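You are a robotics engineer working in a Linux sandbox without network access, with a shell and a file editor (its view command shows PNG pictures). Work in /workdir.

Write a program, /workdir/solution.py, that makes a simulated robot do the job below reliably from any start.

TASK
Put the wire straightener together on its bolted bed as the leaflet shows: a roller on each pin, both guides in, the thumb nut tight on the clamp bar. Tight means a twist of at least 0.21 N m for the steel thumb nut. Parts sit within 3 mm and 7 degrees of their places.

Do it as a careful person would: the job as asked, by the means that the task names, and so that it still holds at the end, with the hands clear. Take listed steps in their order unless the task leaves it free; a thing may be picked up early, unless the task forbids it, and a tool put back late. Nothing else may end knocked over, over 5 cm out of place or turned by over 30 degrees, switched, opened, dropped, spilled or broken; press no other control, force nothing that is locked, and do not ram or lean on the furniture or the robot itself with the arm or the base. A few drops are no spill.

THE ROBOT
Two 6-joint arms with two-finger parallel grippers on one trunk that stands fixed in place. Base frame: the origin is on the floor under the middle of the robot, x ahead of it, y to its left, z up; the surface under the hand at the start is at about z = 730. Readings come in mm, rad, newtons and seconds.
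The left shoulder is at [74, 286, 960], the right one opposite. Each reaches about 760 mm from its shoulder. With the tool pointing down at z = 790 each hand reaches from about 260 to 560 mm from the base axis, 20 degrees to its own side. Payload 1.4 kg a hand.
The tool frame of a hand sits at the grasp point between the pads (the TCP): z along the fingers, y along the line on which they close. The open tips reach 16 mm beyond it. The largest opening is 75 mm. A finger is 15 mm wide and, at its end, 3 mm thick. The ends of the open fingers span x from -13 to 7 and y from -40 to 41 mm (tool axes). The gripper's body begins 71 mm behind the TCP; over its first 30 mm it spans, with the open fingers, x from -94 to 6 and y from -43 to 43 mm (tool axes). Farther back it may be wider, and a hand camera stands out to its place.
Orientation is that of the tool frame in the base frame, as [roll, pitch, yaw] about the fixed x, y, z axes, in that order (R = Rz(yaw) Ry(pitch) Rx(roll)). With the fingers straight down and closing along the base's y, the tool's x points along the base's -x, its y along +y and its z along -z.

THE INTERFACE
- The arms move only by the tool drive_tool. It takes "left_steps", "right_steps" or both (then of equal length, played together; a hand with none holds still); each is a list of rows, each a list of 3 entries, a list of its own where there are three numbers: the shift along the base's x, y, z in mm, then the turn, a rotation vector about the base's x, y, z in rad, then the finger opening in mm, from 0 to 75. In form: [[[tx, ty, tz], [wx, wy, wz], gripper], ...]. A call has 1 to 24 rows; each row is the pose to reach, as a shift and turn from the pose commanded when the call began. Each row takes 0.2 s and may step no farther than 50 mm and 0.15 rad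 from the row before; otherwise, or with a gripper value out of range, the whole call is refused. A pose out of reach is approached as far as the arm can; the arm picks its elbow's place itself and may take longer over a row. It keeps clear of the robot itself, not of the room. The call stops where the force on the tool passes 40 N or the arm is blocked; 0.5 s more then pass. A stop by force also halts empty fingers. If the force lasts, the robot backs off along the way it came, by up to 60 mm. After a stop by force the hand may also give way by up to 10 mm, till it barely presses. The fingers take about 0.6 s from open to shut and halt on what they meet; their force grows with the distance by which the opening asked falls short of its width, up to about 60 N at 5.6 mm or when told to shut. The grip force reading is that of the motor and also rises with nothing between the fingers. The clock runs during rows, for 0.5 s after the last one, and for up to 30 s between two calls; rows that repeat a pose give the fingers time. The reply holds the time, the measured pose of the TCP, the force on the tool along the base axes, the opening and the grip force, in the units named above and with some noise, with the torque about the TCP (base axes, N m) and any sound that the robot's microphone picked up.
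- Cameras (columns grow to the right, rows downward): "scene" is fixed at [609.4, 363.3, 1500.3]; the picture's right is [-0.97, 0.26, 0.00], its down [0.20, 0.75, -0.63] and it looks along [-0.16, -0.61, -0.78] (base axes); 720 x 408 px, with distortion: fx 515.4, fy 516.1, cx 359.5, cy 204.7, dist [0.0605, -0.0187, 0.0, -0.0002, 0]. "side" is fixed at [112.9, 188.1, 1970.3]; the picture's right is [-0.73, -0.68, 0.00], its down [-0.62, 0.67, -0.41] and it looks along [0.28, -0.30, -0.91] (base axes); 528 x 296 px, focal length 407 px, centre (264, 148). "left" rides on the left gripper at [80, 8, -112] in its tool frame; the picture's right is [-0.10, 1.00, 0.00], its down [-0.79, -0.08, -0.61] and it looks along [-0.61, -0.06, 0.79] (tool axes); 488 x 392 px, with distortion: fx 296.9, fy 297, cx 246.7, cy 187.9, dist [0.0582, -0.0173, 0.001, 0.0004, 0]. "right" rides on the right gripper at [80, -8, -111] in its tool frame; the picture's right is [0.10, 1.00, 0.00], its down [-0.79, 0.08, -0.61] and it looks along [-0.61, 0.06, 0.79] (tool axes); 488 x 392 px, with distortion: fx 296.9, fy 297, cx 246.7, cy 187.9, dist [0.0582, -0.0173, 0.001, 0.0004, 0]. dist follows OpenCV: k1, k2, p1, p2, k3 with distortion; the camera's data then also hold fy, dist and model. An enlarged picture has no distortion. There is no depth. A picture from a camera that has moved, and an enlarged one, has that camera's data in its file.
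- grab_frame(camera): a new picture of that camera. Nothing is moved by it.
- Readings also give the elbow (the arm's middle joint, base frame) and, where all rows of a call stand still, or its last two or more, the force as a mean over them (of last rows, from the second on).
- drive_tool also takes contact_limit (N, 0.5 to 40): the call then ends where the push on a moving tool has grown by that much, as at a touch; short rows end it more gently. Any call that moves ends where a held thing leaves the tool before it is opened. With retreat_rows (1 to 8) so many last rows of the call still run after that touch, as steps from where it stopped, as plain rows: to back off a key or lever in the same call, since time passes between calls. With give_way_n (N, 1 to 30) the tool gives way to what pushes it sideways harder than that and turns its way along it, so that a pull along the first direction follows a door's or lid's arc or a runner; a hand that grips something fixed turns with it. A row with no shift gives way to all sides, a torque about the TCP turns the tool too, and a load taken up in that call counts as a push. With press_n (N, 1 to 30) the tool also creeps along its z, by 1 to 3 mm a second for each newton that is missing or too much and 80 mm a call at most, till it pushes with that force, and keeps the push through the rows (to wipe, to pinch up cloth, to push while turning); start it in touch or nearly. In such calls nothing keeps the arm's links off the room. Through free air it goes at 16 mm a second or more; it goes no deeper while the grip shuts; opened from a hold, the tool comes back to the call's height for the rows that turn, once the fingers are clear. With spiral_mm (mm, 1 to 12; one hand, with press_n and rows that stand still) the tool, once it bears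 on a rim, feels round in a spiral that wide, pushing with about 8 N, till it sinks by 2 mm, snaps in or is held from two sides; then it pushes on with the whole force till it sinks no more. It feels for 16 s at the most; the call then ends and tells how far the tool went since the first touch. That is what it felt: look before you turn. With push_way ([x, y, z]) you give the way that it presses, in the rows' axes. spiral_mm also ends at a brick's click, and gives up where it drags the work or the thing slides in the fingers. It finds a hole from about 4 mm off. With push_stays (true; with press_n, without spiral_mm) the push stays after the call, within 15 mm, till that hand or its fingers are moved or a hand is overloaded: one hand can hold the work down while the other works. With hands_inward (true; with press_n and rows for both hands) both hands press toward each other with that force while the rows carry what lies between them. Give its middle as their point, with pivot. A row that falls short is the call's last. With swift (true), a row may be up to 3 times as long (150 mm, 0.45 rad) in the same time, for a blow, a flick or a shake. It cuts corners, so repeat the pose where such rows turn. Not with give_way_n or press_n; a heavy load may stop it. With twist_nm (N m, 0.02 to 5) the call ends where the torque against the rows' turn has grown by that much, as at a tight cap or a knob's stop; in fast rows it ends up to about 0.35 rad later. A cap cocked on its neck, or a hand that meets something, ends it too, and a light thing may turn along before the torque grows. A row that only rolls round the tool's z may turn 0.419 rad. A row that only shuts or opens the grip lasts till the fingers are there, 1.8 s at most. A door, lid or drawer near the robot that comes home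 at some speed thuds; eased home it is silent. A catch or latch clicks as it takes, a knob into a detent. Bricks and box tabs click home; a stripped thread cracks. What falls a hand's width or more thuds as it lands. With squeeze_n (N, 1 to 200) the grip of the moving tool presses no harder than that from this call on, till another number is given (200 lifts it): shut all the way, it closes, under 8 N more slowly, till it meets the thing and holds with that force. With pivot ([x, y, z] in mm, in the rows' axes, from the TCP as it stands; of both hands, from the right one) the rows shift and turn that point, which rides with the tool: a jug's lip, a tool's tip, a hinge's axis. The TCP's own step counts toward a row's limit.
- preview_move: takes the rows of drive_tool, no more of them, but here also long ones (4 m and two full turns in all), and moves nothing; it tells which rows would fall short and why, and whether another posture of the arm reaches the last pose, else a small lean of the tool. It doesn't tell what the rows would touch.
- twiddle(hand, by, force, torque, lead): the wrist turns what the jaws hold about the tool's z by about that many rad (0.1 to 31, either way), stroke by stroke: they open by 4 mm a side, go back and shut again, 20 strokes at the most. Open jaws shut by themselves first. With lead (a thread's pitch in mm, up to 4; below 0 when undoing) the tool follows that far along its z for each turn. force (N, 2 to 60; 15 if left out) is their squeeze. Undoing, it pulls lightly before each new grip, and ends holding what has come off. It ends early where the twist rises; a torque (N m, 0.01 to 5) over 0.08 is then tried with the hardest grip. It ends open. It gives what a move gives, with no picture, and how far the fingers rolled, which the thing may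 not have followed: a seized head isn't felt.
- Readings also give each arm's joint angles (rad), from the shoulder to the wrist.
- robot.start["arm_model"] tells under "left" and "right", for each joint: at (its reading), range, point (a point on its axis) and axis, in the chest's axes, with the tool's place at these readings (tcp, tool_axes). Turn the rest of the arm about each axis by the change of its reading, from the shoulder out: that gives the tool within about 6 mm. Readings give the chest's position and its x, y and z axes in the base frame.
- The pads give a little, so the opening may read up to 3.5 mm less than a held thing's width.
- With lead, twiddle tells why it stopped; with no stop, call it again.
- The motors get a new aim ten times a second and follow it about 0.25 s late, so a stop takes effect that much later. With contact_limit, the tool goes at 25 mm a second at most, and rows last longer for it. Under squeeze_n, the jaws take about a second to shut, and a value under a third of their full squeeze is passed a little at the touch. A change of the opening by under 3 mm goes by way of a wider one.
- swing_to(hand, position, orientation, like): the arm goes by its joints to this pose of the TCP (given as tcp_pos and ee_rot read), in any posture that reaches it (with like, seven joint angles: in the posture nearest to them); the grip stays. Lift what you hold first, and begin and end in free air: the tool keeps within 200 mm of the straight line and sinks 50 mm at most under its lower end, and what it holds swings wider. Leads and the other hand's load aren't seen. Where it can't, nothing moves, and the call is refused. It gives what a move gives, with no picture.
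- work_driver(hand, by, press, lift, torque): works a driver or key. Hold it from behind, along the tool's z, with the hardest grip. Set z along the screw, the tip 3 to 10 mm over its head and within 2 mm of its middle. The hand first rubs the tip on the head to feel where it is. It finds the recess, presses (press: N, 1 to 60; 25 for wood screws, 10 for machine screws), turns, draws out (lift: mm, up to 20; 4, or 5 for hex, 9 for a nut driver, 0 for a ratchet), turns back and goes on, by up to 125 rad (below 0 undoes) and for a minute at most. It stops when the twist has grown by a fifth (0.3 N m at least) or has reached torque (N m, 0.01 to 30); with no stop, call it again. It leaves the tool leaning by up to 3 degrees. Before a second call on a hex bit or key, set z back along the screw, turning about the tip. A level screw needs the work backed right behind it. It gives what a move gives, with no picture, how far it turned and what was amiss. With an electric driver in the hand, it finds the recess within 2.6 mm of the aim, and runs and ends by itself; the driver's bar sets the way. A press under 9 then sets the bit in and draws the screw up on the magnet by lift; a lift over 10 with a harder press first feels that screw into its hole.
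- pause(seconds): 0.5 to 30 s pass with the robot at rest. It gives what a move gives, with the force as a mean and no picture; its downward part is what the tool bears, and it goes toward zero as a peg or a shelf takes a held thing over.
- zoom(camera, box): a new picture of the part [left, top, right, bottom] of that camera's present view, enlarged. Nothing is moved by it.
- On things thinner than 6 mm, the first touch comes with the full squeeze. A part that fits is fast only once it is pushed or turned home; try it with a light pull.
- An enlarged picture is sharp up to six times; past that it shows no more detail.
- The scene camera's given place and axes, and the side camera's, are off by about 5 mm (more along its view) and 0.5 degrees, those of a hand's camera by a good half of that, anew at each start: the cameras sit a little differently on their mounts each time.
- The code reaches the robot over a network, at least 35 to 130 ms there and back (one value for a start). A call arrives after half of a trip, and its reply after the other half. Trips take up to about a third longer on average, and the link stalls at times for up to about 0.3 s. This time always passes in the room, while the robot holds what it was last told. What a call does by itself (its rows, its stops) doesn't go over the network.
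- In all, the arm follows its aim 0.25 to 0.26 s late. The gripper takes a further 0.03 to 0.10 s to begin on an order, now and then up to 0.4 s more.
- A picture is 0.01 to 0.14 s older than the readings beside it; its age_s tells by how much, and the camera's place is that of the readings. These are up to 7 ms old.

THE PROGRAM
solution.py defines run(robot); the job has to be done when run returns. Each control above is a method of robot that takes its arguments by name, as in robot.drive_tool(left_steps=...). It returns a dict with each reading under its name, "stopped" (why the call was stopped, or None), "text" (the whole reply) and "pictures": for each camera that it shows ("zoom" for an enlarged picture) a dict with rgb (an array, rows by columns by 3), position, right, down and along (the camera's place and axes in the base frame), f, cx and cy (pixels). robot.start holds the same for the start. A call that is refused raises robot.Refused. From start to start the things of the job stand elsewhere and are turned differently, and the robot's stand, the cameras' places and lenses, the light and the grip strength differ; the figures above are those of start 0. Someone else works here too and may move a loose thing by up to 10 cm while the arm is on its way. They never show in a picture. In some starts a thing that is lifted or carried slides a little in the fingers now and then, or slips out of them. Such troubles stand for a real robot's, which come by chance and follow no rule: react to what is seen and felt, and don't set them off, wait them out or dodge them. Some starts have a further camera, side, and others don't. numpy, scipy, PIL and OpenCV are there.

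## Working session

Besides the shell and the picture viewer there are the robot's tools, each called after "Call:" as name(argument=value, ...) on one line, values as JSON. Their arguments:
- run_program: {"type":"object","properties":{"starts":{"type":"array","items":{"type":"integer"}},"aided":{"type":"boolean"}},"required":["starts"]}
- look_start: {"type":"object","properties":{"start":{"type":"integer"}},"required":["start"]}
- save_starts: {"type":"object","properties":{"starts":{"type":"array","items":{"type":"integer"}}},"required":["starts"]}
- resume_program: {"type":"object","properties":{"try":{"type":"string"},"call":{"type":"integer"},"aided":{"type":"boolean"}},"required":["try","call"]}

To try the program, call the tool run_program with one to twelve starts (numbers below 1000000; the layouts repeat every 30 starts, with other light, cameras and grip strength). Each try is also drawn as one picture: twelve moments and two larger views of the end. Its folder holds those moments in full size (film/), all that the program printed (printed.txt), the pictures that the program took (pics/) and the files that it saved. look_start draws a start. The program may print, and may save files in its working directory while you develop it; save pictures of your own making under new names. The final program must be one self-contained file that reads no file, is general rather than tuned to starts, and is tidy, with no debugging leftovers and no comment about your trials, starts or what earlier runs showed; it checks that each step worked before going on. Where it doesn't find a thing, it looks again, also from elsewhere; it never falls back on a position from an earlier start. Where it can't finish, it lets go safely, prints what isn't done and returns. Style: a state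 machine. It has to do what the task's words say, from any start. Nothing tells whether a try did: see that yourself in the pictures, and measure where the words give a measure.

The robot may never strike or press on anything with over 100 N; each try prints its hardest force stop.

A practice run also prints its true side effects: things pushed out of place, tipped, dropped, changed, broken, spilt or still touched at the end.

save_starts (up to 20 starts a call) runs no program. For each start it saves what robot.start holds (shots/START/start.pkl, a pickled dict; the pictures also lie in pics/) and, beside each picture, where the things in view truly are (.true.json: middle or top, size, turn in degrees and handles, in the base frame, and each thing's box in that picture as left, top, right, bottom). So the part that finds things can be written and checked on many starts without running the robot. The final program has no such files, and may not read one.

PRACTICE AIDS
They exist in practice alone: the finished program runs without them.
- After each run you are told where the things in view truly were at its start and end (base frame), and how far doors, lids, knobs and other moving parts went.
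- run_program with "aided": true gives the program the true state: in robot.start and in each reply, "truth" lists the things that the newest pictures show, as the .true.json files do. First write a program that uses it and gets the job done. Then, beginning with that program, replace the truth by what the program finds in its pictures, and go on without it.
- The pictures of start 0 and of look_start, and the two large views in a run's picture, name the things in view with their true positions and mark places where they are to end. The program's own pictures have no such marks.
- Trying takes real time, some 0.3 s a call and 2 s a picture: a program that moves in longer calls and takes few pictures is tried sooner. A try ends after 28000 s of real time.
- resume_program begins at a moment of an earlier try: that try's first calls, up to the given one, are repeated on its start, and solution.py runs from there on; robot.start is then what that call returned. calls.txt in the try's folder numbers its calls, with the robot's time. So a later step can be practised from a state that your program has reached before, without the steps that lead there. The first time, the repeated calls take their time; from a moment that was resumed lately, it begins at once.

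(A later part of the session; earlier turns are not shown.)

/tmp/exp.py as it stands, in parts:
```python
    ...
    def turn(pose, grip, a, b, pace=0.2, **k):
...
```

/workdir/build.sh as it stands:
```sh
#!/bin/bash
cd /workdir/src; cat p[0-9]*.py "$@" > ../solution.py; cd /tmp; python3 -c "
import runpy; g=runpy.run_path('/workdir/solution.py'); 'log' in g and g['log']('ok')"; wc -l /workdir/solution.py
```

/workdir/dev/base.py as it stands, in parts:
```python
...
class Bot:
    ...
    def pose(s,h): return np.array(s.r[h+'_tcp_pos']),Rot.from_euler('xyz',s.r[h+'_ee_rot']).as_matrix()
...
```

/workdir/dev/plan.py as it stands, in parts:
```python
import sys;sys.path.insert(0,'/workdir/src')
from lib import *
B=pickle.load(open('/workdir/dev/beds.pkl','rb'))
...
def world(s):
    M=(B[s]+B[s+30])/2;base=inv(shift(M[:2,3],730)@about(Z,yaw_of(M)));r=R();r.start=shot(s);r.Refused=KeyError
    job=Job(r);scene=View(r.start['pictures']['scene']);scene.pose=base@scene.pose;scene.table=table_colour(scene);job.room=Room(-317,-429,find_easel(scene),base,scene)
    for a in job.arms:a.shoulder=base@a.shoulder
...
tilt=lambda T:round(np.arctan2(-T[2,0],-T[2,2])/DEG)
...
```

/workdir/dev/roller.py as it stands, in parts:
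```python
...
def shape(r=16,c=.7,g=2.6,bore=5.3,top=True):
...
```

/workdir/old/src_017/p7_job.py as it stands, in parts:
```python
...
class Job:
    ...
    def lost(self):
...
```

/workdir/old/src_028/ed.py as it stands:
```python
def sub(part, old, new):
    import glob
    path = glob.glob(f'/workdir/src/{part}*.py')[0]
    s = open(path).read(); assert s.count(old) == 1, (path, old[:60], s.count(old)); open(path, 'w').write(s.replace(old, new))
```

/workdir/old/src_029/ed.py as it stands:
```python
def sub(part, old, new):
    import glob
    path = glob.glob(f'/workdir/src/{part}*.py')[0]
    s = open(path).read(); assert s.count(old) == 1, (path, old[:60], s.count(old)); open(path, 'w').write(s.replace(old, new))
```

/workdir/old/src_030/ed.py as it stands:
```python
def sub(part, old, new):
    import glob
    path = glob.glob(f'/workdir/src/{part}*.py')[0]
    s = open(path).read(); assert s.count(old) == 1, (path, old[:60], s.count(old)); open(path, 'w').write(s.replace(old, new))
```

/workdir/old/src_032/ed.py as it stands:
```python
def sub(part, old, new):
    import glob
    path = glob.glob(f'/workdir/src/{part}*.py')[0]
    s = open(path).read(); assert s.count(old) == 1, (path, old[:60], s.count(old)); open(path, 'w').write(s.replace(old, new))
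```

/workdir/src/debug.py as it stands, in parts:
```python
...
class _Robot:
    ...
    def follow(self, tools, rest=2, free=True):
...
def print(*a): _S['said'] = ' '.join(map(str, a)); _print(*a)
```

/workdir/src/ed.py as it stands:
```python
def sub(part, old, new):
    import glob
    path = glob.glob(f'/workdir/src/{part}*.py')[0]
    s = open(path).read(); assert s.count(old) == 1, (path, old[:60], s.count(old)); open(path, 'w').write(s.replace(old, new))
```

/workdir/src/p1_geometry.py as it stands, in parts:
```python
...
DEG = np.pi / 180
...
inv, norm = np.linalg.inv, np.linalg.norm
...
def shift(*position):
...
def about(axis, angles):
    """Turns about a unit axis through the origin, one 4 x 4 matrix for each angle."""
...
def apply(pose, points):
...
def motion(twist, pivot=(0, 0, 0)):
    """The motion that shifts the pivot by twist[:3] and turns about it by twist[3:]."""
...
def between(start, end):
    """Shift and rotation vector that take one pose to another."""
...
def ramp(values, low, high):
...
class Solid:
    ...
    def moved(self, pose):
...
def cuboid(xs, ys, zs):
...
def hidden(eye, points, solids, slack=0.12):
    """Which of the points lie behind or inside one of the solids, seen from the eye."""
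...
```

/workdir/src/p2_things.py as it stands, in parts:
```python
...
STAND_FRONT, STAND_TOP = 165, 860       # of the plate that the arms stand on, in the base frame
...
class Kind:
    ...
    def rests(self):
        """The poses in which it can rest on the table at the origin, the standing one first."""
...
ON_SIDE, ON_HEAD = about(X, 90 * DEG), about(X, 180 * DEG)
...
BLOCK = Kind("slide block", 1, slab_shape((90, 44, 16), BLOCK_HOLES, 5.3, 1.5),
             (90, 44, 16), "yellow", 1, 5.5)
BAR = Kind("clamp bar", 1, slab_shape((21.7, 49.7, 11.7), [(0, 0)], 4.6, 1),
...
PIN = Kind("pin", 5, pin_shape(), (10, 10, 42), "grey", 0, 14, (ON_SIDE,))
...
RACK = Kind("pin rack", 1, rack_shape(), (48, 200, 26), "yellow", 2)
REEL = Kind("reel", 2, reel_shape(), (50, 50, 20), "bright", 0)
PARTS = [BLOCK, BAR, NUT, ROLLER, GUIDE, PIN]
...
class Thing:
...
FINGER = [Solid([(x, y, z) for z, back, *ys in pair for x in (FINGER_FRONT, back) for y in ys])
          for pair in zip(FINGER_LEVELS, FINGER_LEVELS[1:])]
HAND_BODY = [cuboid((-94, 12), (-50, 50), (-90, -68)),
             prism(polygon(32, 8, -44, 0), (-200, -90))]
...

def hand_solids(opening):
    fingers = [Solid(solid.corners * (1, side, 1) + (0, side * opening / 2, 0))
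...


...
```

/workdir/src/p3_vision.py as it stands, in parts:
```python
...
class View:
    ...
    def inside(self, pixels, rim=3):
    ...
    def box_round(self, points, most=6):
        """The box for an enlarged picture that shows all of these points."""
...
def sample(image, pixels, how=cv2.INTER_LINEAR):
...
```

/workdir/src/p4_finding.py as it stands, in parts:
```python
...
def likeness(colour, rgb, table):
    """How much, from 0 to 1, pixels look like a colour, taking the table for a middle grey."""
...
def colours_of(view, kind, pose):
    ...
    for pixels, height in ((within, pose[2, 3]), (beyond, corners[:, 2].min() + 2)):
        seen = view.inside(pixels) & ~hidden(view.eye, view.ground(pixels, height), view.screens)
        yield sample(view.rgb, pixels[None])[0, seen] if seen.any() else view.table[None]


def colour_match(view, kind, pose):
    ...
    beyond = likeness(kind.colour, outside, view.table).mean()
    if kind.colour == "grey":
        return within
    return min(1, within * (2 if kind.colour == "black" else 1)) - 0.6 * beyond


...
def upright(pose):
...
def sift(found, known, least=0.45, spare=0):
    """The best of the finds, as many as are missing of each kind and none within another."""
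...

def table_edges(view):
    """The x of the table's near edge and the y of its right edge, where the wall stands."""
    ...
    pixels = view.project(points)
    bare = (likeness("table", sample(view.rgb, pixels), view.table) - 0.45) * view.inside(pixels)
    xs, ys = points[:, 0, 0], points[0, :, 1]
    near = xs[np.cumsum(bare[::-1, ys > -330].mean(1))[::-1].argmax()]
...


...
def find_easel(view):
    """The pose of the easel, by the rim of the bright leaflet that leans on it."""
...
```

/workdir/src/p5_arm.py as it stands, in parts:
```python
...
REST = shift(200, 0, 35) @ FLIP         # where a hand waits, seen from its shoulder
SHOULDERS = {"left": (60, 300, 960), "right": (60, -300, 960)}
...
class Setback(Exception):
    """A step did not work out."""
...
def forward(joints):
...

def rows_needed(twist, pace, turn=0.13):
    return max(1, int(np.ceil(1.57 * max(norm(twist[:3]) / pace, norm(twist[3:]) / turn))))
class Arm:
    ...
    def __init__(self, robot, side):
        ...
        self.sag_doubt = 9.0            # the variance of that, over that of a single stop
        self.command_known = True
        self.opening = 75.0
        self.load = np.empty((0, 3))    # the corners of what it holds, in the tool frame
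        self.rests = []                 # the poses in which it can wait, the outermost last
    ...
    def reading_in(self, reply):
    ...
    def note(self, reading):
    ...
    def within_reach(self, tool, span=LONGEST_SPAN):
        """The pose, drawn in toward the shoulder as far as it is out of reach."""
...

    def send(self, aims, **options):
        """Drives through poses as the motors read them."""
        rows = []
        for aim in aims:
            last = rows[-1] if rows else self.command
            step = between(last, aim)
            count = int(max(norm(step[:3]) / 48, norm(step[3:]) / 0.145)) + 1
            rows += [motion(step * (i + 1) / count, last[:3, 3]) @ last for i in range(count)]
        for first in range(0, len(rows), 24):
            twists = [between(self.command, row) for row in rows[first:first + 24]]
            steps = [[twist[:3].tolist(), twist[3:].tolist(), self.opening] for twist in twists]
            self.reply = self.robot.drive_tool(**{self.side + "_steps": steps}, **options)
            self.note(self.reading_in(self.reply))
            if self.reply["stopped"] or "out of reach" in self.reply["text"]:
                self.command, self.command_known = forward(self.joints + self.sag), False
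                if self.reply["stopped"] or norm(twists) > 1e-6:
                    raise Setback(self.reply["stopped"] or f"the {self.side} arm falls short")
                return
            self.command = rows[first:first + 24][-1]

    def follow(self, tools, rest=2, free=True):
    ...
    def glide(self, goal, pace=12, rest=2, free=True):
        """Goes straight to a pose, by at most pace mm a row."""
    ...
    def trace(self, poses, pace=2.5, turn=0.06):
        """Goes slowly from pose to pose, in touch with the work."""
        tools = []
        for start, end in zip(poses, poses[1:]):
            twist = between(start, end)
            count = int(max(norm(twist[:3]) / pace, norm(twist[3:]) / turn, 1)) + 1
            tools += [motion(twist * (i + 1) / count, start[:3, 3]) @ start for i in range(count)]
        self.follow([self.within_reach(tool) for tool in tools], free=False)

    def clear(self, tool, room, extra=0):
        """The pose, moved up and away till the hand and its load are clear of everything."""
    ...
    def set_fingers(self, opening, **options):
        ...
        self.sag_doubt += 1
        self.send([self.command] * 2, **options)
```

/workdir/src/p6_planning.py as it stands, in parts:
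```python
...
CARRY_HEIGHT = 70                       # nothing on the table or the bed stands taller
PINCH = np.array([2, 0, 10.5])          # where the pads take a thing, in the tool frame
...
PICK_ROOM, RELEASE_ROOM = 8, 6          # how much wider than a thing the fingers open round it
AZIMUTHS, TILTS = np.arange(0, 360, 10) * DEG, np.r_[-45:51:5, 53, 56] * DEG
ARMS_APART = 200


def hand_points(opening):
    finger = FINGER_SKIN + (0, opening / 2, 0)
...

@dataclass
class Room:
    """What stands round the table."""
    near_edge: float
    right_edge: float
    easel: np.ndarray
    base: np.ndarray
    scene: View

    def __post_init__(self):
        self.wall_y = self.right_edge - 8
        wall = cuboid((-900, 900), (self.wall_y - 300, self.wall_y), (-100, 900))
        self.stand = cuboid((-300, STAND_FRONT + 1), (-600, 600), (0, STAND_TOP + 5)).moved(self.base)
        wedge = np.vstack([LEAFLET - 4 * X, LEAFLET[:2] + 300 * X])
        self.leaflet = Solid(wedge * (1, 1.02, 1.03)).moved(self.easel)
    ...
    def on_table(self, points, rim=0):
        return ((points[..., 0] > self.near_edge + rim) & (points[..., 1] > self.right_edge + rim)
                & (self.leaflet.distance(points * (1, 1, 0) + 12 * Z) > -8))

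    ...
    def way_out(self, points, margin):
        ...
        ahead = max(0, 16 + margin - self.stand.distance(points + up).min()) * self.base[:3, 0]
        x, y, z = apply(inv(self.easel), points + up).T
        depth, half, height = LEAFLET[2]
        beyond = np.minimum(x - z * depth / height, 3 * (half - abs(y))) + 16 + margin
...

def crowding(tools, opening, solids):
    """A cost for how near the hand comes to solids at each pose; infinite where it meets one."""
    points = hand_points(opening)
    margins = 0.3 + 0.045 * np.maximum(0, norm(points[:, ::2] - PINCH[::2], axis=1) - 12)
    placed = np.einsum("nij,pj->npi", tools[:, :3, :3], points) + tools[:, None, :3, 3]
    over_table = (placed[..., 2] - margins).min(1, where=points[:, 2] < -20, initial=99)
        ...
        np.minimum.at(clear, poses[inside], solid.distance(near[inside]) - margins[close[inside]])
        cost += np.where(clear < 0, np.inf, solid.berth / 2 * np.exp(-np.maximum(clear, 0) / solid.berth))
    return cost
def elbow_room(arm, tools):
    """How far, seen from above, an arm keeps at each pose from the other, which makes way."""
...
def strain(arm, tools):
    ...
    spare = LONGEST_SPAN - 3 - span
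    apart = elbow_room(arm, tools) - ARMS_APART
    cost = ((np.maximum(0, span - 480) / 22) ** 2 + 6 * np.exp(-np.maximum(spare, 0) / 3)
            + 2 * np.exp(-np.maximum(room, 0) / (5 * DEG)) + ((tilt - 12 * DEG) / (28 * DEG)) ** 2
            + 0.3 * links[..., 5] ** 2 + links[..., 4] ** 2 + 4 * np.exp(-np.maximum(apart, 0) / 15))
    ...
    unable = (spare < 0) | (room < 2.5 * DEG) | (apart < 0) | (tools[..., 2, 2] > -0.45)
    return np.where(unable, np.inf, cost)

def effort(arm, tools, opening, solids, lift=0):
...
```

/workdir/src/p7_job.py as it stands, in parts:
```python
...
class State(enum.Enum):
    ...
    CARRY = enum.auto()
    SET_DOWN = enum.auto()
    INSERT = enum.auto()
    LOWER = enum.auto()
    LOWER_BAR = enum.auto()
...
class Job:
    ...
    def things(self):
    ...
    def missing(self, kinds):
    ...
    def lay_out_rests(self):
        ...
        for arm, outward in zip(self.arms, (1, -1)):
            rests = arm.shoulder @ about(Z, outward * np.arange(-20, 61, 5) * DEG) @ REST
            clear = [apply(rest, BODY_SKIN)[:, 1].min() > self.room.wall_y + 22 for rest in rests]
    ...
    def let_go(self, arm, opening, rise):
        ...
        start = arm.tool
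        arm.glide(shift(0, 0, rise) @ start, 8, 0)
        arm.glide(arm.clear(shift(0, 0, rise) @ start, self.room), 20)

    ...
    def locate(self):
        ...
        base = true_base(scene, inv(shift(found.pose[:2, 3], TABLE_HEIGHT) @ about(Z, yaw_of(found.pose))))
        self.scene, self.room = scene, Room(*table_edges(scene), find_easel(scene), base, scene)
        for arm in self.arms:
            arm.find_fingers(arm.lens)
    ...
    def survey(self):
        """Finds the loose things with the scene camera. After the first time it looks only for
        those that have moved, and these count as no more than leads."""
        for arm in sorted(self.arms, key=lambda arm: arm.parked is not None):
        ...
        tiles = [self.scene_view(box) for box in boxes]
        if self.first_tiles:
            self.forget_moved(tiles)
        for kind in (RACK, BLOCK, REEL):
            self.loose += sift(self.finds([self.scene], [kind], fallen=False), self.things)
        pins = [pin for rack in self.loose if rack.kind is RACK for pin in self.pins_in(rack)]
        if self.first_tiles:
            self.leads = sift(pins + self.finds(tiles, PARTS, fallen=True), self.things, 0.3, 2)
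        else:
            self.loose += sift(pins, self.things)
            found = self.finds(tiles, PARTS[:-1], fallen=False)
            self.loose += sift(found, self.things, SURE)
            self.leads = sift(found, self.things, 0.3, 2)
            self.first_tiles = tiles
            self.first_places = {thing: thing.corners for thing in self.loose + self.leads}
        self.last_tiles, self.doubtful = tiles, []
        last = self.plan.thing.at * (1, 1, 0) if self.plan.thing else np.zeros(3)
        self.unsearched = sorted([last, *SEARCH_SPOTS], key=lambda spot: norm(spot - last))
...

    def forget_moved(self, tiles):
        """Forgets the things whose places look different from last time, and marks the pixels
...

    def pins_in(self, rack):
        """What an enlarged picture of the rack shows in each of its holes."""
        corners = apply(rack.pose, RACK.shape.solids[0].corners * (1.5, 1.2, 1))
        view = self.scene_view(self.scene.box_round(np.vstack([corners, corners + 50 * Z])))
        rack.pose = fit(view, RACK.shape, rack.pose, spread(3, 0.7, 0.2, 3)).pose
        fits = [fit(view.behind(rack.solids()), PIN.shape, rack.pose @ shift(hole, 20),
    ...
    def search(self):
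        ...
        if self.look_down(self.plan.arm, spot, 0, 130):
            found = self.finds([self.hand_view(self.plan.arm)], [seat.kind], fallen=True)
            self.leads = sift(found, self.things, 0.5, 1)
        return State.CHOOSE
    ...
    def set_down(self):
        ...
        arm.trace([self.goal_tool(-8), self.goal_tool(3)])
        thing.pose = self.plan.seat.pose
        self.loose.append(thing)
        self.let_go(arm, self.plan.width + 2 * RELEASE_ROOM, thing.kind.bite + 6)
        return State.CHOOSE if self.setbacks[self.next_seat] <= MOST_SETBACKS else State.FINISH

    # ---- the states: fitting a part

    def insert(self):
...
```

```bash
cd /workdir; python3 dev/plan.py 0,1,2,3,4,5,6,7,8,9,10,11,12,13,14,15,16,17,18,19 > /tmp/base_plan.txt 2>&1 &
sleep 3; cd /workdir; cat > /tmp/e1.py <<'E'
import sys;sys.path.insert(0,'/workdir/src')
from ed import sub
# fallen block
sub('p2','''             (90, 44, 16), "yellow", 1, 5.5)''','''             (90, 44, 16), "yellow", 1, 5.5, (ON_SIDE, inv(ON_SIDE)))''')
sub('p2','''def hand_solids(opening):''','''def hand_distance(points, opening):
    """How far points in the tool frame lie from the fingers and from the hand's body."""
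    mirrored = np.stack([points[..., 0], abs(points[..., 1]) - opening / 2, points[..., 2]], -1)
    return np.min([solid.distance(mirrored) for solid in FINGER] + [HAND_BODY[0].distance(points)], 0)


def hand_solids(opening):''')
# colour
sub('p4','''    if kind.colour == "grey":
        return within
''','''    if kind.colour == "grey":
        return within - 0.7 * ramp(likeness("green", inside, view.table).mean(), 0.6, 0.95)
''')
sub('p4','''def table_edges(view):''','''def table_edges(view, stand):''')
sub('p4','''    bare = (likeness("table", sample(view.rgb, pixels), view.table) - 0.45) * view.inside(pixels)
''','''    seen = view.inside(pixels)
    seen[seen] = ~hidden(view.eye, points[seen], [stand])
    bare = (likeness("table", sample(view.rgb, pixels), view.table) - 0.45) * seen
''')
# room
sub('p6','''@dataclass
class Room:
    """What stands round the table."""
    near_edge: float
    right_edge: float
    easel: np.ndarray
    base: np.ndarray
    scene: View

    def __post_init__(self):
        self.wall_y = self.right_edge - 8
        wall = cuboid((-900, 900), (self.wall_y - 300, self.wall_y), (-100, 900))
        self.stand = cuboid((-300, STAND_FRONT + 1), (-600, 600), (0, STAND_TOP + 5)).moved(self.base)
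''','''class Room:
    """What stands round the table, by a view of the scene and the robot's base frame."""

    def __init__(self, scene, base):
        self.scene, self.base, self.easel = scene, base, find_easel(scene)
        self.shoulders = apply(base, list(SHOULDERS.values()))
        self.stand = cuboid((-300, STAND_FRONT + 1), (-600, 600), (0, STAND_TOP + 5)).moved(base)
        self.near_edge, self.right_edge = table_edges(scene, self.stand)
        self.wall_y = self.right_edge - 8
        wall = cuboid((-900, 900), (self.wall_y - 300, self.wall_y), (-100, 900))
''')
sub('p6','''        return ((points[..., 0] > self.near_edge + rim) & (points[..., 1] > self.right_edge + rim)
                & (self.leaflet.distance(points * (1, 1, 0) + 12 * Z) > -8))''','''        feet = points * (1, 1, 0) + 12 * Z
        return ((points[..., 0] > self.near_edge + rim) & (points[..., 1] > self.right_edge + rim)
                & (self.leaflet.distance(feet) > -8) & (self.stand.distance(feet) > -20))''')
sub('p6','''        x, y, z = apply(inv(self.easel), points + up).T
''','''        for shoulder in self.shoulders:
            spokes = (points + aside + ahead - shoulder) * (1, 1, 0)
            lack = max(0, SHOULDER_ROOM + 8 - norm(spokes, axis=1).min())
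            ahead = ahead + lack * spokes.mean(0) / norm(spokes.mean(0))
        x, y, z = apply(inv(self.easel), points + up).T
''')
sub('p6','''ARMS_APART = 200
''','''ARMS_APART = 200
SHOULDER_ROOM = 76                      # how far a hand has to keep from a shoulder's axis
CAMERA_TIP = np.array([(103, -20, -122, 1), (103, 20, -122, 1)])
''')
sub('p6','''    apart = elbow_room(arm, tools) - ARMS_APART
''','''    apart = elbow_room(arm, tools) - ARMS_APART
    cramped = norm((tools @ CAMERA_TIP.T)[..., :2, :] - arm.shoulder[:2, 3:], axis=-2) < SHOULDER_ROOM
''')
sub('p6','''    return np.where(unable, np.inf, cost)''','''    return np.where(unable | cramped.any(-1), np.inf, cost)''')
sub('p6','''def crowding(tools, opening, solids):
    """A cost for how near the hand comes to solids at each pose; infinite where it meets one."""
    points = hand_points(opening)
    margins = 0.3 + 0.045 * np.maximum(0, norm(points[:, ::2] - PINCH[::2], axis=1) - 12)
''','''def leeway(points):
    """How far points in the tool frame may be off, which grows with their distance from the pads."""
    return 0.3 + 0.045 * np.maximum(0, norm(points[..., ::2] - PINCH[::2], axis=-1) - 12)


def crowding(tools, opening, solids):
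    """A cost for how near the hand comes to solids at each pose; infinite where it meets one."""
    points = hand_points(opening)
    margins = leeway(points)
''')
sub('p6','''        cost += np.where(clear < 0, np.inf, solid''','''        tight = np.flatnonzero((clear >= 0) & (clear < 12))
        peaks = solid.corners[solid.corners[:, 2] > solid.corners[:, 2].max() - 0.5]
        peaks = (peaks[::1 + len(peaks) // 9] - tools[tight, None, :3, 3]) @ tools[tight, :3, :3]
        clear[tight] = np.minimum(clear[tight], (hand_distance(peaks, opening) - leeway(peaks)).min(1))
        cost += np.where(clear < 0, np.inf, solid''')
# arm
sub('p5','''    def send(self, aims, **options):
        """Drives through poses as the motors read them."""
        rows = []
        for aim in aims:
            last = rows[-1] if rows else self.command
            step = between(last, aim)
            count = int(max(norm(step[:3]) / 48, norm(step[3:]) / 0.145)) + 1
            rows += [motion(step * (i + 1) / count, last[:3, 3]) @ last for i in range(count)]
        for first in range(0, len(rows), 24):
            twists = [between(self.command, row) for row in rows[first:first + 24]]
            steps = [[twist[:3].tolist(), twist[3:].tolist(), self.opening] for twist in twists]
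            self.reply = self.robot.drive_tool(**{self.side + "_steps": steps}, **options)
            self.note(self.reading_in(self.reply))
            if self.reply["stopped"] or "out of reach" in self.reply["text"]:
                self.command, self.command_known = forward(self.joints + self.sag), False
                if self.reply["stopped"] or norm(twists) > 1e-6:
                    raise Setback(self.reply["stopped"] or f"the {self.side} arm falls short")
                return
            self.command = rows[first:first + 24][-1]
''','''    def drive(self, aims, **options):
        """Drives through poses as the motors read them. Tells whether it got to the last one."""
        rows = in_steps([self.command, *aims], 48, 0.145)
        for batch in (rows[first:first + 24] for first in range(0, len(rows), 24)):
            twists = [between(self.command, row) for row in batch]
            steps = [[twist[:3].tolist(), twist[3:].tolist(), self.opening] for twist in twists]
            self.reply = self.robot.drive_tool(**{self.side + "_steps": steps}, **options)
            self.note(self.reading_in(self.reply))
            if self.reply["stopped"] or "out of reach" in self.reply["text"]:
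                self.command, self.command_known = forward(self.joints + self.sag), False
                self.trail += batch[:np.argmin([distance(self.command, row) for row in batch])]
                return False
            self.command, self.trail = batch[-1], self.trail[-60:] + batch
        return True

    def send(self, aims):
        """Drives through poses. Where the arm cannot go on, it goes a little way back as it came."""
        if self.drive(aims):
            return
        stopped, trail, way = self.reply["stopped"], self.trail, []
        while trail and not stopped and (not way or distance(self.command, way[-1]) < 25):
            way.append(trail.pop())
        self.drive(way)
        self.trail = trail
        raise Setback(stopped or f"the {self.side} arm falls short")
''')
sub('p5','''        tools = []
        for start, end in zip(poses, poses[1:]):
            twist = between(start, end)
            count = int(max(norm(twist[:3]) / pace, norm(twist[3:]) / turn, 1)) + 1
            tools += [motion(twist * (i + 1) / count, start[:3, 3]) @ start for i in range(count)]
        self.follow([self.within_reach(tool) for tool in tools], free=False)''','''        self.follow([self.within_reach(tool) for tool in in_steps(poses, pace, turn, 2)], free=False)''')
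sub('p5','''        self.send([self.command] * 2, **options)''','''        if not self.drive([self.command] * 2, **options) and self.reply["stopped"]:
            raise Setback(self.reply["stopped"])''')
sub('p5','''def rows_needed(''','''def in_steps(poses, pace, turn, least=1):
    """The way through poses, from the first one on, in steps of less than pace and turn."""
    rows = []
    for start, end in zip(poses, poses[1:]):
        twist = between(start, end)
        count = max(least, int(max(norm(twist[:3]) / pace, norm(twist[3:]) / turn)) + 1)
        rows += [motion(twist * (i + 1) / count, start[:3, 3]) @ start for i in range(count)]
    return rows


def distance(one, other):
    """About how far the parts of a hand move between two poses."""
    return norm(between(one, other) * (1, 1, 1, 100, 100, 100))


def rows_needed(''')
sub('p5','''        self.command_known = True
        self.opening''','''        self.command_known = True
        self.trail = []                 # the commands that it has last gone through
        self.opening''')
# job
sub('p7','''np.arange(-20, 61, 5) * DEG) @ REST''','''np.arange(-20, 91, 5) * DEG) @ REST''')
sub('p7','''        self.scene, self.room = scene, Room(*table_edges(scene), find_easel(scene), base, scene)
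''','''        self.scene, self.room = scene, Room(scene, base)
''')
sub('p7','''        if self.first_tiles:
            self.forget_moved(tiles)
        for kind in (RACK, BLOCK, REEL):
            self.loose += sift(self.finds([self.scene], [kind], fallen=False), self.things)
        pins = [pin for rack in self.loose if rack.kind is RACK for pin in self.pins_in(rack)]
        if self.first_tiles:
            self.leads = sift(pins + self.finds(tiles, PARTS, fallen=True), self.things, 0.3, 2)
        else:
            self.loose += sift(pins, self.things)
            found = self.finds(tiles, PARTS[:-1], fallen=False)
            self.loose += sift(found, self.things, SURE)
            self.leads = sift(found, self.things, 0.3, 2)
            self.first_tiles = tiles
            self.first_places = {thing: thing.corners for thing in self.loose + self.leads}
        self.last_tiles, self.doubtful = tiles, []
''','''        if self.first_tiles:
            self.find_moved(tiles)
        else:
            self.find_all(tiles)
        self.last_tiles, self.doubtful = tiles, []
''')
sub('p7','''    def forget_moved(self, tiles):''','''    def find_all(self, tiles):
        """Takes in the room and the things anew, now that the arms are out of the way."""
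        self.room = Room(self.scene, self.room.base)
        self.lay_out_rests()
        for kind in (RACK, BLOCK, REEL):
            self.loose += sift(self.finds([self.scene], [kind], fallen=False), self.things, SURE)
        pins = self.racked_pins()
        self.loose += sift(pins, self.things)
        found = self.finds(tiles, PARTS[:-1], fallen=False)
        self.loose += sift(found, self.things, SURE)
        self.leads = sift(pins + found, self.things, 0.3, 2)
        self.first_tiles = tiles
        self.first_places = {thing: thing.corners for thing in self.loose + self.leads}

    def find_moved(self, tiles):
        """Looks for the things that have moved or are lost. The parts among them count as leads."""
        self.forget_moved(tiles)
        for kind in (RACK, REEL):
            self.loose += sift(self.finds([self.scene], [kind], fallen=False), self.things, SURE)
        found = self.finds([self.scene], [BLOCK], fallen=True) + self.finds(tiles, PARTS, fallen=True)
        self.leads = sift(self.racked_pins() + found, self.things, 0.3, 2)

    def forget_moved(self, tiles):''')
sub('p7','''        """Finds the loose things with the scene camera. After the first time it looks only for
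        those that have moved, and these count as no more than leads."""''','''        """Parks the arms where they hide the least, and looks for things with the scene camera."""''')
sub('p7','''    def pins_in(self, rack):
        """What an enlarged picture of the rack shows in each of its holes."""
        corners = apply(rack.pose, RACK.shape.solids[0].corners * (1.5, 1.2, 1))
        view = self.scene_view(self.scene.box_round(np.vstack([corners, corners + 50 * Z])))
        rack.pose''','''    def racked_pins(self, view=None):
        """What a view, or else an enlarged picture of the scene, shows in each of the rack's holes."""
        rack = next((thing for thing in self.loose if thing.kind is RACK), None)
        if rack is None or not self.missing([PIN]):
            return []
        corners = apply(rack.pose, RACK.shape.solids[0].corners * (1.5, 1.2, 1))
        view = view or self.scene_view(self.scene.box_round(np.vstack([corners, corners + 50 * Z])))
        rack.pose''')
sub('p7','''            found = self.finds([self.hand_view(self.plan.arm)], [seat.kind], fallen=True)
''','''            view = self.hand_view(self.plan.arm)
            self.loose += sift(self.finds([view], [RACK], fallen=False), self.things, SURE)
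            found = self.racked_pins(view) + self.finds([view], [seat.kind], fallen=True)
''')
sub('p7','''        thing.pose = self.plan.seat.pose
        self.loose.append(thing)
''','''        thing.pose = self.plan.seat.pose
        if thing.kind is BLOCK and not upright(thing.pose):
            return State.TOPPLE
        self.loose.append(thing)
''')
sub('p7','''    # ---- the states: fitting a part
''','''    def topple(self):
        """Leans the slide block, which stands on its long side, so that it falls flat when let go."""
        arm, block = self.plan.arm, self.plan.thing
        start, foot = self.goal_tool(1), block.at * (1, 1, 0)

        def leant(axis, angle):
            return motion(np.r_[0, 0, 0, axis * angle * DEG], foot + np.cross(axis, Z) * BLOCK.size[2] / 2)

        axes = [block.pose[:3, 0], -block.pose[:3, 0]]
        ends = np.array([leant(axis, 35) @ start for axis in axes])
        best = effort(arm, ends, self.plan.width + RELEASE_ROOM, self.obstacles()).argmin()
        arm.trace([start, ends[best]], 4)
        arm.set_fingers(self.plan.width + RELEASE_ROOM)
        arm.load = np.empty((0, 3))
        arm.glide(ends[best] @ shift(0, 0, -35), 6)
        self.let_go(arm, arm.opening, 10)
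        fallen = leant(axes[best], 90) @ block.pose
        self.leads = [Thing(BLOCK, fallen, 0.5, fallen[:3, 3] + 200 * Z)]
        return State.CHOOSE

    # ---- the states: fitting a part
''')
sub('p7','''    SET_DOWN = enum.auto()
''','''    SET_DOWN = enum.auto()
    TOPPLE = enum.auto()
''')
sub('p7','''        arm.glide(shift(0, 0, rise) @ start, 8, 0)
''','''        if start[2, 3] < CARRY_HEIGHT + 15:
            arm.glide(shift(0, 0, rise) @ start, 8, 0)
''')
E
python3 /tmp/e1.py; sed -i 's/job.room=Room(-317,-429,find_easel(scene),base,scene)/lib.table_edges=lambda *a:(-317,-429);job.room=Room(scene,base)/; s/^from lib import \*/import lib\nfrom lib import */' dev/plan.py; grep -n "distance" src/p[1-7]*.py | grep -v "\.distance" ; grep -h "things" runs/0[23]*/log.txt | grep -o "\(rac\|ree\|blo\) [-0-9,]* [0-9.]*" | awk '{print $1,$3}' | sort | uniq -c | awk '$3<0.66' | tr '\n' ';'
```

```text
src/p1_geometry.py:99:    def distance(self, points):
src/p2_things.py:164:def hand_distance(points, opening):
src/p5_arm.py:70:def distance(one, other):
src/p5_arm.py:204:                self.trail += batch[:np.argmin([distance(self.command, row) for row in batch])]
src/p5_arm.py:214:        while trail and not stopped and (not way or distance(self.command, way[-1]) < 25):
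src/p6_planning.py:70:    """How far points in the tool frame may be off, which grows with their distance from the pads."""
src/p6_planning.py:95:        clear[tight] = np.minimum(clear[tight], (hand_distance(peaks, opening) - leeway(peaks)).min(1))
src/p7_job.py:6:                     (0, 48, -15, 150)]     # azimuth, tilt, side tilt (degrees) and distance
src/p7_job.py:216:    def draw_hold_nearer(self, arm, distance):
src/p7_job.py:219:        self.hold = shift(sight / norm(sight) * distance) @ self.hold
src/p7_job.py:244:    def overlook(self, arm, point, azimuth, tilt=25, side=0, distance=75):
src/p7_job.py:248:        self.bring(arm, shift(point) @ turn @ shift(30, 0, -distance), 75.0, 30)
src/p7_job.py:250:    def look_down(self, arm, point, azimuth, distance):
src/p7_job.py:255:        tilt, back = np.minimum(5 + 6 * step, 35), distance + 25 * np.maximum(step, 0)
src/p7_job.py:512:            self.overlook(arm, guide.at, azimuth, tilt, distance=55)
      1 blo 0.45;      1 blo 0.59;      1 rac 0.49;      4 rac 0.50;      2 ree 0.45;      2 ree 0.51;      1 ree 0.53;      1 ree 0.56;      1 ree 0.58;      2 ree 0.61;      5 ree 0.62;      1 ree 0.63;
```

```bash
cd /workdir; sed -i 's/^def distance(one, other)/def pose_gap(one, other)/; s/\[distance(self.command, row)/[pose_gap(self.command, row)/; s/or distance(self.command, way/or pose_gap(self.command, way/' src/p5_arm.py; for f in runs/0[23]*/log.txt; do grep -h "things" $f | grep -o "\(ree\|blo\) [-0-9,]* 0\.[45][0-9]" | sort -u | sed "s|^|$f |"; done; sleep 120; cat /tmp/base_plan.txt
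```

```text
runs/027_start9/log.txt ree -31,314,10 0.58
runs/027_start9/log.txt ree -31,315,10 0.45
runs/027_start9/log.txt ree -31,315,10 0.53
runs/028_start9/log.txt ree -31,315,10 0.51
runs/029_start7/log.txt blo 139,213,8 0.59
runs/031_start16/log.txt ree -130,316,9 0.56
runs/032_start32/log.txt blo -326,230,8 0.45
0 blo:r25>25/4 bar:r30>30/2 nut:r30>30/1 gui:r0>0/2 gui:l30>30/2 sweep r 30 110
1 blo:l20>20/3 bar:r30>30/2 nut:r20>20/0 gui:r10>10/0 gui:r20>20/1 sweep r 10 230
2 blo:r25>25/4 bar:r40>40/5 nut:r25>25/1 gui:r10>10/0 gui:r35>35/3 sweep r 30 110
3 blo:l30>30/5 bar:l35>35/5 nut:l30>30/1 gui:r10>10/1 gui:r35>35/2 sweep r 30 110
4 blo:l45>45/6 bar:r25>25/2 nut:r25>25/0 gui:r10>10/1 gui:l15>15/0 sweep r 30 130
5 blo:l50>50/9 bar:r53>53/7 nut:r35>35/2 gui:r0>0/2 gui:l30>30/3 sweep r 40 90
6 [blo l w44 50>50 69,266->-170,180 /18 1s] blo:r50>50/8 bar:r40>40/4 nut:r35>35/2 gui:r20>20/0 [gui l w16 56>56 121,42->-140,0 /14 1s] gui:l25>25/1 sweep r 53 110
7 [blo l w44 35>35 85,175->-170,180 /12 1s] blo:r50>50/8 bar:r40>40/3 nut:r35>35/2 gui:r20>20/1 gui:r45>45/3 sweep r 45 100
8 [blo l w44 10>10 -16,226->-170,180 /5 3s] blo:r20>20/3 bar:r35>35/5 nut:r25>25/0 gui:r10>10/0 gui:l20>20/0 sweep r 30 130
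9 blo:l15>15/6 bar:l50>50/7 nut:l10>10/0 gui:l10>10/1 gui:l35>35/3 sweep l 0 240
10 [blo l w44 5>5 16,176->-140,60 /5 2s] blo:r10>10/3 bar:r-25>-25/9 nut:r20>20/0 gui:r10>10/0 gui:r45>45/5 sweep r 15 150
11 blo:l20>20/3 bar:r35>35/7 nut:r20>20/0 gui:r10>10/0 gui:r25>25/2 sweep r 20 160
12 blo:l35>35/6 [bar r w22 -20>-20 -151,-385->-200,-60 /8 2s] bar:r30>30/2 nut:r30>30/1 gui:r10>10/1 gui:l30>30/3 sweep r 35 110
13 blo:r40>40/9 bar:r40>40/3 nut:r35>35/2 gui:r15>15/1 gui:r45>45/12 sweep r 40 90
14 blo:r45>45/13 bar:r40>40/3 nut:r35>35/2 gui:r56>56/9 [gui r w16 56>56 -26,-414->-170,30 /13 1s] gui:l20>20/1 sweep r 53 110
15 [blo l w44 20>20 7,226->-170,60 /9 2s] blo:r45>45/7 bar:r35>35/4 nut:r35>35/1 gui:r25>25/1 gui:l20>20/1 sweep r 40 90
16 [blo l w44 15>15 -40,191->-170,180 /8 2s] blo:r40>40/6 bar:r35>35/3 nut:r30>30/1 gui:r15>15/0 gui:l56>56/10 sweep r 40 105
17 blo:r20>20/4 bar:r20>20/2 nut:r20>20/1 gui:r10>10/0 gui:r25>25/1 sweep r 25 130
18 [blo l w44 10>10 -130,112->-170,150 /9 2s] blo:r45>45/7 [bar r w50 40>40 -109,-395->-140,90 /9 1s] bar:r40>40/3 nut:r35>35/2 gui:r20>20/2 gui:l35>35/2 sweep r 40 90
19 [blo l w44 5>5 -184,161->-140,150 /6 3s] blo:r15>15/3 bar:r25>25/3 [nut r w29 -25>-25 -292,-233->-170,30 /7 5s] nut:r20>20/0 gui:r5>5/0 gui:r25>25/1 sweep r 20 150
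```

```bash
cd /workdir; cat > /tmp/e2.py <<'E'
import sys;sys.path.insert(0,'/workdir/src')
from ed import sub
sub('p7','''        for kind in (RACK, BLOCK, REEL):
            self.loose += sift(self.finds([self.scene], [kind], fallen=False), self.things, SURE)
''','''        self.find_large(self.scene, RACK, BLOCK, REEL)
''')
sub('p7','''        for kind in (RACK, REEL):
            self.loose += sift(self.finds([self.scene], [kind], fallen=False), self.things, SURE)
''','''        self.find_large(self.scene, RACK, REEL)
''')
sub('p7','''            self.loose += sift(self.finds([view], [RACK], fallen=False), self.things, SURE)
''','''            self.find_large(view, RACK)
''')
sub('p7','''    def forget_moved(self, tiles):''','''    def find_large(self, view, *kinds):
        """Adds what a view shows of these large things. A reel only has to be kept clear of."""
        for kind in kinds:
            found = self.finds([view], [kind], fallen=False)
            self.loose += sift(found, self.things, 0.45 if kind is REEL else SURE)

    def forget_moved(self, tiles):''')
E
python3 /tmp/e2.py; (python3 dev/plan.py 0,1,2,3,4,5,6,7,8,9 all > /tmp/p1.txt 2>&1 &  python3 dev/plan.py 10,11,12,13,14,15,16,17,18,19 all > /tmp/p2.txt 2>&1; wait); cat /tmp/p1.txt /tmp/p2.txt | sed 's/pin:[lr][-0-9>]*\/[0-6] //g; s/rol:[lr][-0-9>]*\/[0-6] //g'
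```

```text
0 blo:l35>35/4 bar:r30>30/2 nut:r30>30/1 gui:r0>0/2 gui:l30>30/2 sweep r 30 110
1 blo:l20>20/3 bar:r30>30/2 nut:r20>20/0 gui:r10>10/0 gui:r25>25/1 sweep r 10 230
2 blo:r25>25/4 bar:r40>40/5 nut:r25>25/1 gui:r10>10/0 gui:r35>35/3 sweep r 30 110
3 blo:l30>30/5 bar:l35>35/5 nut:l30>30/1 gui:r20>20/1 gui:l10>10/0 sweep r 30 110
4 blo:l45>45/6 bar:r25>25/2 nut:r25>25/0 gui:r10>10/1 gui:l15>15/0 sweep r 30 130
5 blo:l50>50/9 bar:r53>53/7 nut:r35>35/2 gui:r0>0/2 gui:l30>30/3 sweep r 40 90
6 [blo l w44 50>50 69,266->-170,180 /18 2s] blo:r50>50/9 bar:r40>40/4 nut:r35>35/2 gui:r20>20/0 [gui l w16 56>56 121,42->-140,0 /14 1s] gui:l25>25/1 sweep r 53 110
7 [blo l w44 35>35 85,175->-170,180 /12 2s] blo:r50>50/8 bar:r40>40/3 nut:r35>35/2 gui:r20>20/1 gui:r45>45/3 sweep r 45 100
8 [blo l w44 10>10 -16,226->-170,180 /5 3s] blo:r20>20/3 bar:r35>35/5 nut:r25>25/0 gui:r10>10/0 gui:l20>20/0 sweep r 30 130
9 blo:l15>15/6 bar:l50>50/7 nut:l10>10/0 rol:l50>50/8 gui:l10>10/1 gui:l35>35/3 sweep l 0 240
10 [blo l w44 5>5 16,176->-140,60 /5 3s] blo:r10>10/3 bar:r-25>-25/10 nut:r20>20/0 gui:r10>10/0 gui:r45>45/5 sweep r 15 150
11 blo:l20>20/3 bar:r35>35/8 nut:r20>20/0 gui:r10>10/0 gui:r25>25/2 sweep r 20 160
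12 blo:l35>35/6 [bar r w22 -20>-20 -151,-385->-170,-120 /9 3s] bar:r30>30/2 nut:r30>30/1 gui:r10>10/1 gui:l30>30/3 sweep r 35 110
13 blo:r40>40/9 bar:r40>40/3 nut:r35>35/2 gui:r15>15/1 gui:r45>45/12 sweep r 40 90
14 blo:r45>45/13 bar:r40>40/3 nut:r35>35/2 gui:r56>56/9 [gui r w16 56>56 -26,-414->-170,30 /13 2s] gui:l20>20/1 sweep r 53 110
15 [blo l w44 20>20 7,226->-170,60 /9 3s] blo:r45>45/7 bar:r35>35/4 nut:r35>35/1 gui:r25>25/1 gui:l20>20/1 sweep r 40 90
16 [blo l w44 15>15 -40,191->-170,180 /8 2s] blo:r40>40/6 bar:r35>35/3 nut:r30>30/1 gui:r15>15/0 gui:l56>56/10 sweep r 40 105
17 blo:r20>20/4 bar:r20>20/2 nut:r20>20/1 gui:r10>10/0 gui:r25>25/1 sweep r 25 130
18 [blo l w44 10>10 -130,112->-170,150 /9 3s] blo:r45>45/7 [bar r w50 40>40 -109,-395->-140,90 /9 2s] bar:r40>40/3 nut:r35>35/2 gui:r20>20/2 gui:l35>35/2 sweep r 40 90
19 [blo l w44 10>10 -184,161->-140,180 /6 4s] blo:r20>20/3 bar:r25>25/3 [nut r w29 -25>-25 -292,-233->-170,0 /7 8s] nut:r20>20/0 gui:r5>5/1 gui:r25>25/1 sweep r 20 150
```

```bash
cd /workdir; cat > /tmp/fb.py <<'E'
import sys;sys.path.insert(0,'/workdir/dev');sys.path.insert(0,'/workdir/src')
from plan import *
rng=np.random.default_rng(0)
for s in (2,5,9,11,14,19):
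    job=world(s);b=next(t for t in job.loose if t.kind is BLOCK)
    b.pose=shift(*rng.uniform((-200,0),(-120,200)),0)@about(Z,rng.uniform(0,6.3))@BLOCK.rests[1]
    t0=time.time();job.choose();p=job.plan
    tool=p.goal@p.grip;foot=p.goal[:3,3]*(1,1,0)
    ends=np.array([motion(np.r_[0,0,0,a*35*DEG],foot+np.cross(a,Z)*8)@tool for a in (p.goal[:3,0],-p.goal[:3,0])])
    print(s,p.thing.kind.name,p.arm.side,round(p.cost),p.width,tilt(p.thing.pose@p.grip),tilt(tool),p.goal[:3,3].round(),effort(p.arm,ends,22,job.obstacles(b)),round(time.time()-t0))
E
python3 /tmp/fb.py; ./build.sh debug.py; cp -r src old/src_034
```

```text
2 slide block right 61 16.000000000000014 10 10 [-170.   60.   22.] [0.4  2.13] 2
5 slide block left 61 16.000000000000025 10 10 [-170.   60.   22.] [0.4  0.44] 1
9 slide block left 67 16.00000000000003 -20 -20 [-200.    0.   22.] [2.78  inf] 1
11 slide block left 62 16.0 15 15 [-170.  -90.   22.] [ inf 0.43] 1
14 slide block right 62 16.000000000000014 15 15 [-230.    0.   22.] [2.16 0.45] 1
19 slide block left 63 16.0 -5 -5 [-170.  180.   22.] [0.72 5.46] 1
2703 /workdir/solution.py
```

Call:
run_program(starts=[49,32,41], aided=true)

```text
start 49: the program ran to its end; ended at 399 s after 181 calls; force stops 0; side effects: none; picture: runs/034_start49/film.png
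truly, at the start (base frame, mm): slide block middle [294.0, 131.0, 738.0], turned 104.0 degrees; axle pin middle [288.0, -179.0, 763.0], turned -97.0 degrees; grooved roller middle [311.0, -358.0, 737.0], turned -59.0 degrees; axle pin middle [326.0, -184.0, 763.0], turned -97.0 degrees; grooved roller middle [585.0, -166.0, 737.0], turned -39.0 degrees; axle pin middle [364.0, -189.0, 763.0], turned -97.0 degrees; grooved roller middle [467.0, -320.0, 737.0], turned 75.0 degrees; axle pin middle [401.0, -194.0, 763.0], turned -97.0 degrees; grooved roller middle [219.0, -337.0, 737.0], turned 23.0 degrees; axle pin middle [439.0, -199.0, 763.0], turned -97.0 degrees; grooved roller middle [558.0, -316.0, 737.0], turned 116.0 degrees; wire guide middle [315.0, -127.0, 748.0], turned 126.0 degrees; wire guide middle [423.0, 121.0, 748.0], turned -55.0 degrees; clamp bar middle [299.0, 9.0, 736.0], turned -50.0 degrees; steel thumb nut middle [187.0, -264.0, 737.0], turned 109.0 degrees; pin rack middle [364.0, -189.0, 743.0], turned -97.0 degrees
truly, at the end (base frame, mm): slide block middle [472.0, -20.0, 748.0], turned -90.0 degrees; axle pin middle [288.0, -179.0, 763.0], turned -97.0 degrees; grooved roller middle [311.0, -358.0, 737.0], turned -59.0 degrees; axle pin middle [326.0, -184.0, 763.0], turned -97.0 degrees; grooved roller middle [585.0, -166.0, 737.0], turned -39.0 degrees; axle pin middle [364.0, -189.0, 763.0], turned -97.0 degrees; grooved roller middle [467.0, -320.0, 737.0], turned 75.0 degrees; axle pin middle [401.0, -194.0, 763.0], turned -97.0 degrees; grooved roller middle [219.0, -337.0, 737.0], turned 23.0 degrees; axle pin middle [439.0, -199.0, 763.0], turned -97.0 degrees; grooved roller middle [558.0, -316.0, 737.0], turned 116.0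 degrees; wire guide middle [315.0, -127.0, 748.0], turned 126.0 degrees; wire guide middle [423.0, 121.0, 748.0], turned -55.0 degrees; clamp bar middle [509.0, -21.0, 762.0], turned 90.0 degrees; steel thumb nut middle [236.0, 158.0, 745.0], turned 180.0 degrees; brown reel box inner wall middle [218.0, 530.0, 731.0], turned to -0.0 degrees (shut 90.0, open 0.0)
truly, parts that move: brown reel box inner wall turns from 90 (shut) to 0 (open) degrees: -0 at the start, -0 to -0 on the way, -0 at the end; brown reel box front wall turns from 90 (shut) to 0 (open) degrees: -0 at the start, -0 to -0 on the way, -0 at the end
Setback in CARRY: the thumb nut slipped out
Setback in APPROACH: the thumb nut is not where it was
Not done: a thumb nut is not in its place.
Not done: a pin is not in its place.
Not done: a pin is not in its place.
Not done: a pin is not in its place.
Not done: a pin is not in its place.
Not done: a pin is not in its place.
Not done: a roller is not in its place.
Not done: a roller is not in its place.
Not done: a roller is not in its place.
Not done: a roller is not in its place.
Not done: a roller is not in its place.
Not done: a guide is not in its place.
Not done: a guide is not in its place.
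Not done: the thumb nut is not tight.

start 32: the program ran to its end; ended at 1009 s after 676 calls; force stops 0; side effects: none; picture: runs/034_start32/film.png
truly, at the start (base frame, mm): slide block middle [325.0, -9.0, 738.0], turned -78.0 degrees; axle pin middle [388.0, -186.0, 763.0], turned -90.0 degrees; grooved roller middle [307.0, -199.0, 737.0], turned 133.0 degrees; axle pin middle [426.0, -186.0, 763.0], turned -90.0 degrees; grooved roller middle [398.0, -336.0, 737.0], turned -20.0 degrees; axle pin middle [464.0, -186.0, 763.0], turned -90.0 degrees; grooved roller middle [441.0, -255.0, 737.0], turned -21.0 degrees; axle pin middle [502.0, -186.0, 763.0], turned -90.0 degrees; grooved roller middle [347.0, -273.0, 737.0], turned -13.0 degrees; axle pin middle [540.0, -186.0, 763.0], turned -90.0 degrees; grooved roller middle [557.0, -298.0, 737.0], turned -91.0 degrees; wire guide middle [277.0, -263.0, 748.0], turned -95.0 degrees; wire guide middle [462.0, -331.0, 748.0], turned -43.0 degrees; clamp bar middle [466.0, -390.0, 736.0], turned 137.0 degrees; steel thumb nut middle [394.0, -84.0, 737.0], turned 53.0 degrees; pin rack middle [464.0, -186.0, 743.0], turned -90.0 degrees
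truly, at the end (base frame, mm): slide block middle [523.0, -20.0, 748.0], turned -90.0 degrees; axle pin middle [483.0, -72.0, 761.0], turned -82.0 degrees; grooved roller middle [484.0, 32.0, 763.0], turned 93.0 degrees; axle pin middle [483.0, -20.0, 761.0], turned -82.0 degrees; grooved roller middle [514.0, -46.0, 763.0], turned 18.0 degrees; axle pin middle [514.0, -46.0, 761.0], turned -72.0 degrees; grooved roller middle [483.0, -21.0, 763.0], turned -22.0 degrees; axle pin middle [483.0, 32.0, 761.0], turned -60.0 degrees; grooved roller middle [483.0, -72.0, 763.0], turned 7.0 degrees; axle pin middle [514.0, 6.0, 761.0], turned -63.0 degrees; grooved roller middle [514.0, 6.0, 763.0], turned -81.0 degrees; wire guide middle [498.0, 79.0, 758.0], turned -90.0 degrees; wire guide middle [498.0, -119.0, 758.0], turned -91.0 degrees; clamp bar middle [558.0, -20.0, 762.0], turned -91.0 degrees; steel thumb nut middle [558.0, -20.0, 775.0], turned 60.0 degrees; brown reel box inner wall middle [268.0, 530.0, 731.0], turned to -0.0 degrees (shut 90.0, open 0.0)
truly, parts that move: brown reel box inner wall turns from 90 (shut) to 0 (open) degrees: -0 at the start, -0 to -0 on the way, -0 at the end

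start 41: the program ran to its end; ended at 949 s after 586 calls; force stops 0; side effects: none; picture: runs/034_start41/film.png
truly, at the start (base frame, mm): slide block middle [339.0, 132.0, 738.0], turned -46.0 degrees; axle pin middle [330.0, -245.0, 763.0], turned -71.0 degrees; grooved roller middle [588.0, -102.0, 737.0], turned 91.0 degrees; axle pin middle [366.0, -233.0, 763.0], turned -71.0 degrees; grooved roller middle [549.0, -225.0, 737.0], turned 159.0 degrees; axle pin middle [402.0, -221.0, 763.0], turned -71.0 degrees; grooved roller middle [460.0, -382.0, 737.0], turned 148.0 degrees; axle pin middle [438.0, -209.0, 763.0], turned -71.0 degrees; grooved roller middle [497.0, -324.0, 737.0], turned 174.0 degrees; axle pin middle [474.0, -196.0, 763.0], turned -71.0 degrees; grooved roller middle [331.0, 1.0, 737.0], turned 174.0 degrees; wire guide middle [300.0, -335.0, 748.0], turned -165.0 degrees; wire guide middle [401.0, -340.0, 748.0], turned 78.0 degrees; clamp bar middle [320.0, -421.0, 736.0], turned -12.0 degrees; steel thumb nut middle [354.0, -359.0, 737.0], turned 18.0 degrees; pin rack middle [402.0, -221.0, 743.0], turned -71.0 degrees
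truly, at the end (base frame, mm): slide block middle [472.0, -20.0, 748.0], turned -90.0 degrees; axle pin middle [433.0, 32.0, 761.0], turned -80.0 degrees; grooved roller middle [433.0, 32.0, 763.0], turned 91.0 degrees; axle pin middle [433.0, -72.0, 761.0], turned -46.0 degrees; grooved roller middle [433.0, -72.0, 763.0], turned -169.0 degrees; axle pin middle [434.0, -20.0, 761.0], turned -38.0 degrees; grooved roller middle [434.0, -20.0, 763.0], turned 157.0 degrees; axle pin middle [463.0, -46.0, 761.0], turned -55.0 degrees; grooved roller middle [464.0, -46.0, 763.0], turned -146.0 degrees; axle pin middle [463.0, 6.0, 761.0], turned -47.0 degrees; grooved roller middle [464.0, 6.0, 763.0], turned 133.0 degrees; wire guide middle [448.0, 79.0, 758.0], turned -90.0 degrees; wire guide middle [448.0, -119.0, 758.0], turned 88.0 degrees; clamp bar middle [509.0, -20.0, 762.0], turned 90.0 degrees; steel thumb nut middle [508.0, -20.0, 775.0], turned 90.0 degrees; brown reel box inner wall middle [218.0, 530.0, 731.0], turned to -0.0 degrees (shut 90.0, open 0.0)
truly, parts that move: brown reel box inner wall turns from 90 (shut) to 0 (open) degrees: -0 at the start, -0 to -0 on the way, -0 at the end; brown reel box front wall turns from 90 (shut) to 0 (open) degrees: -0 at the start, -0 to -0 on the way, -0 at the end
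```

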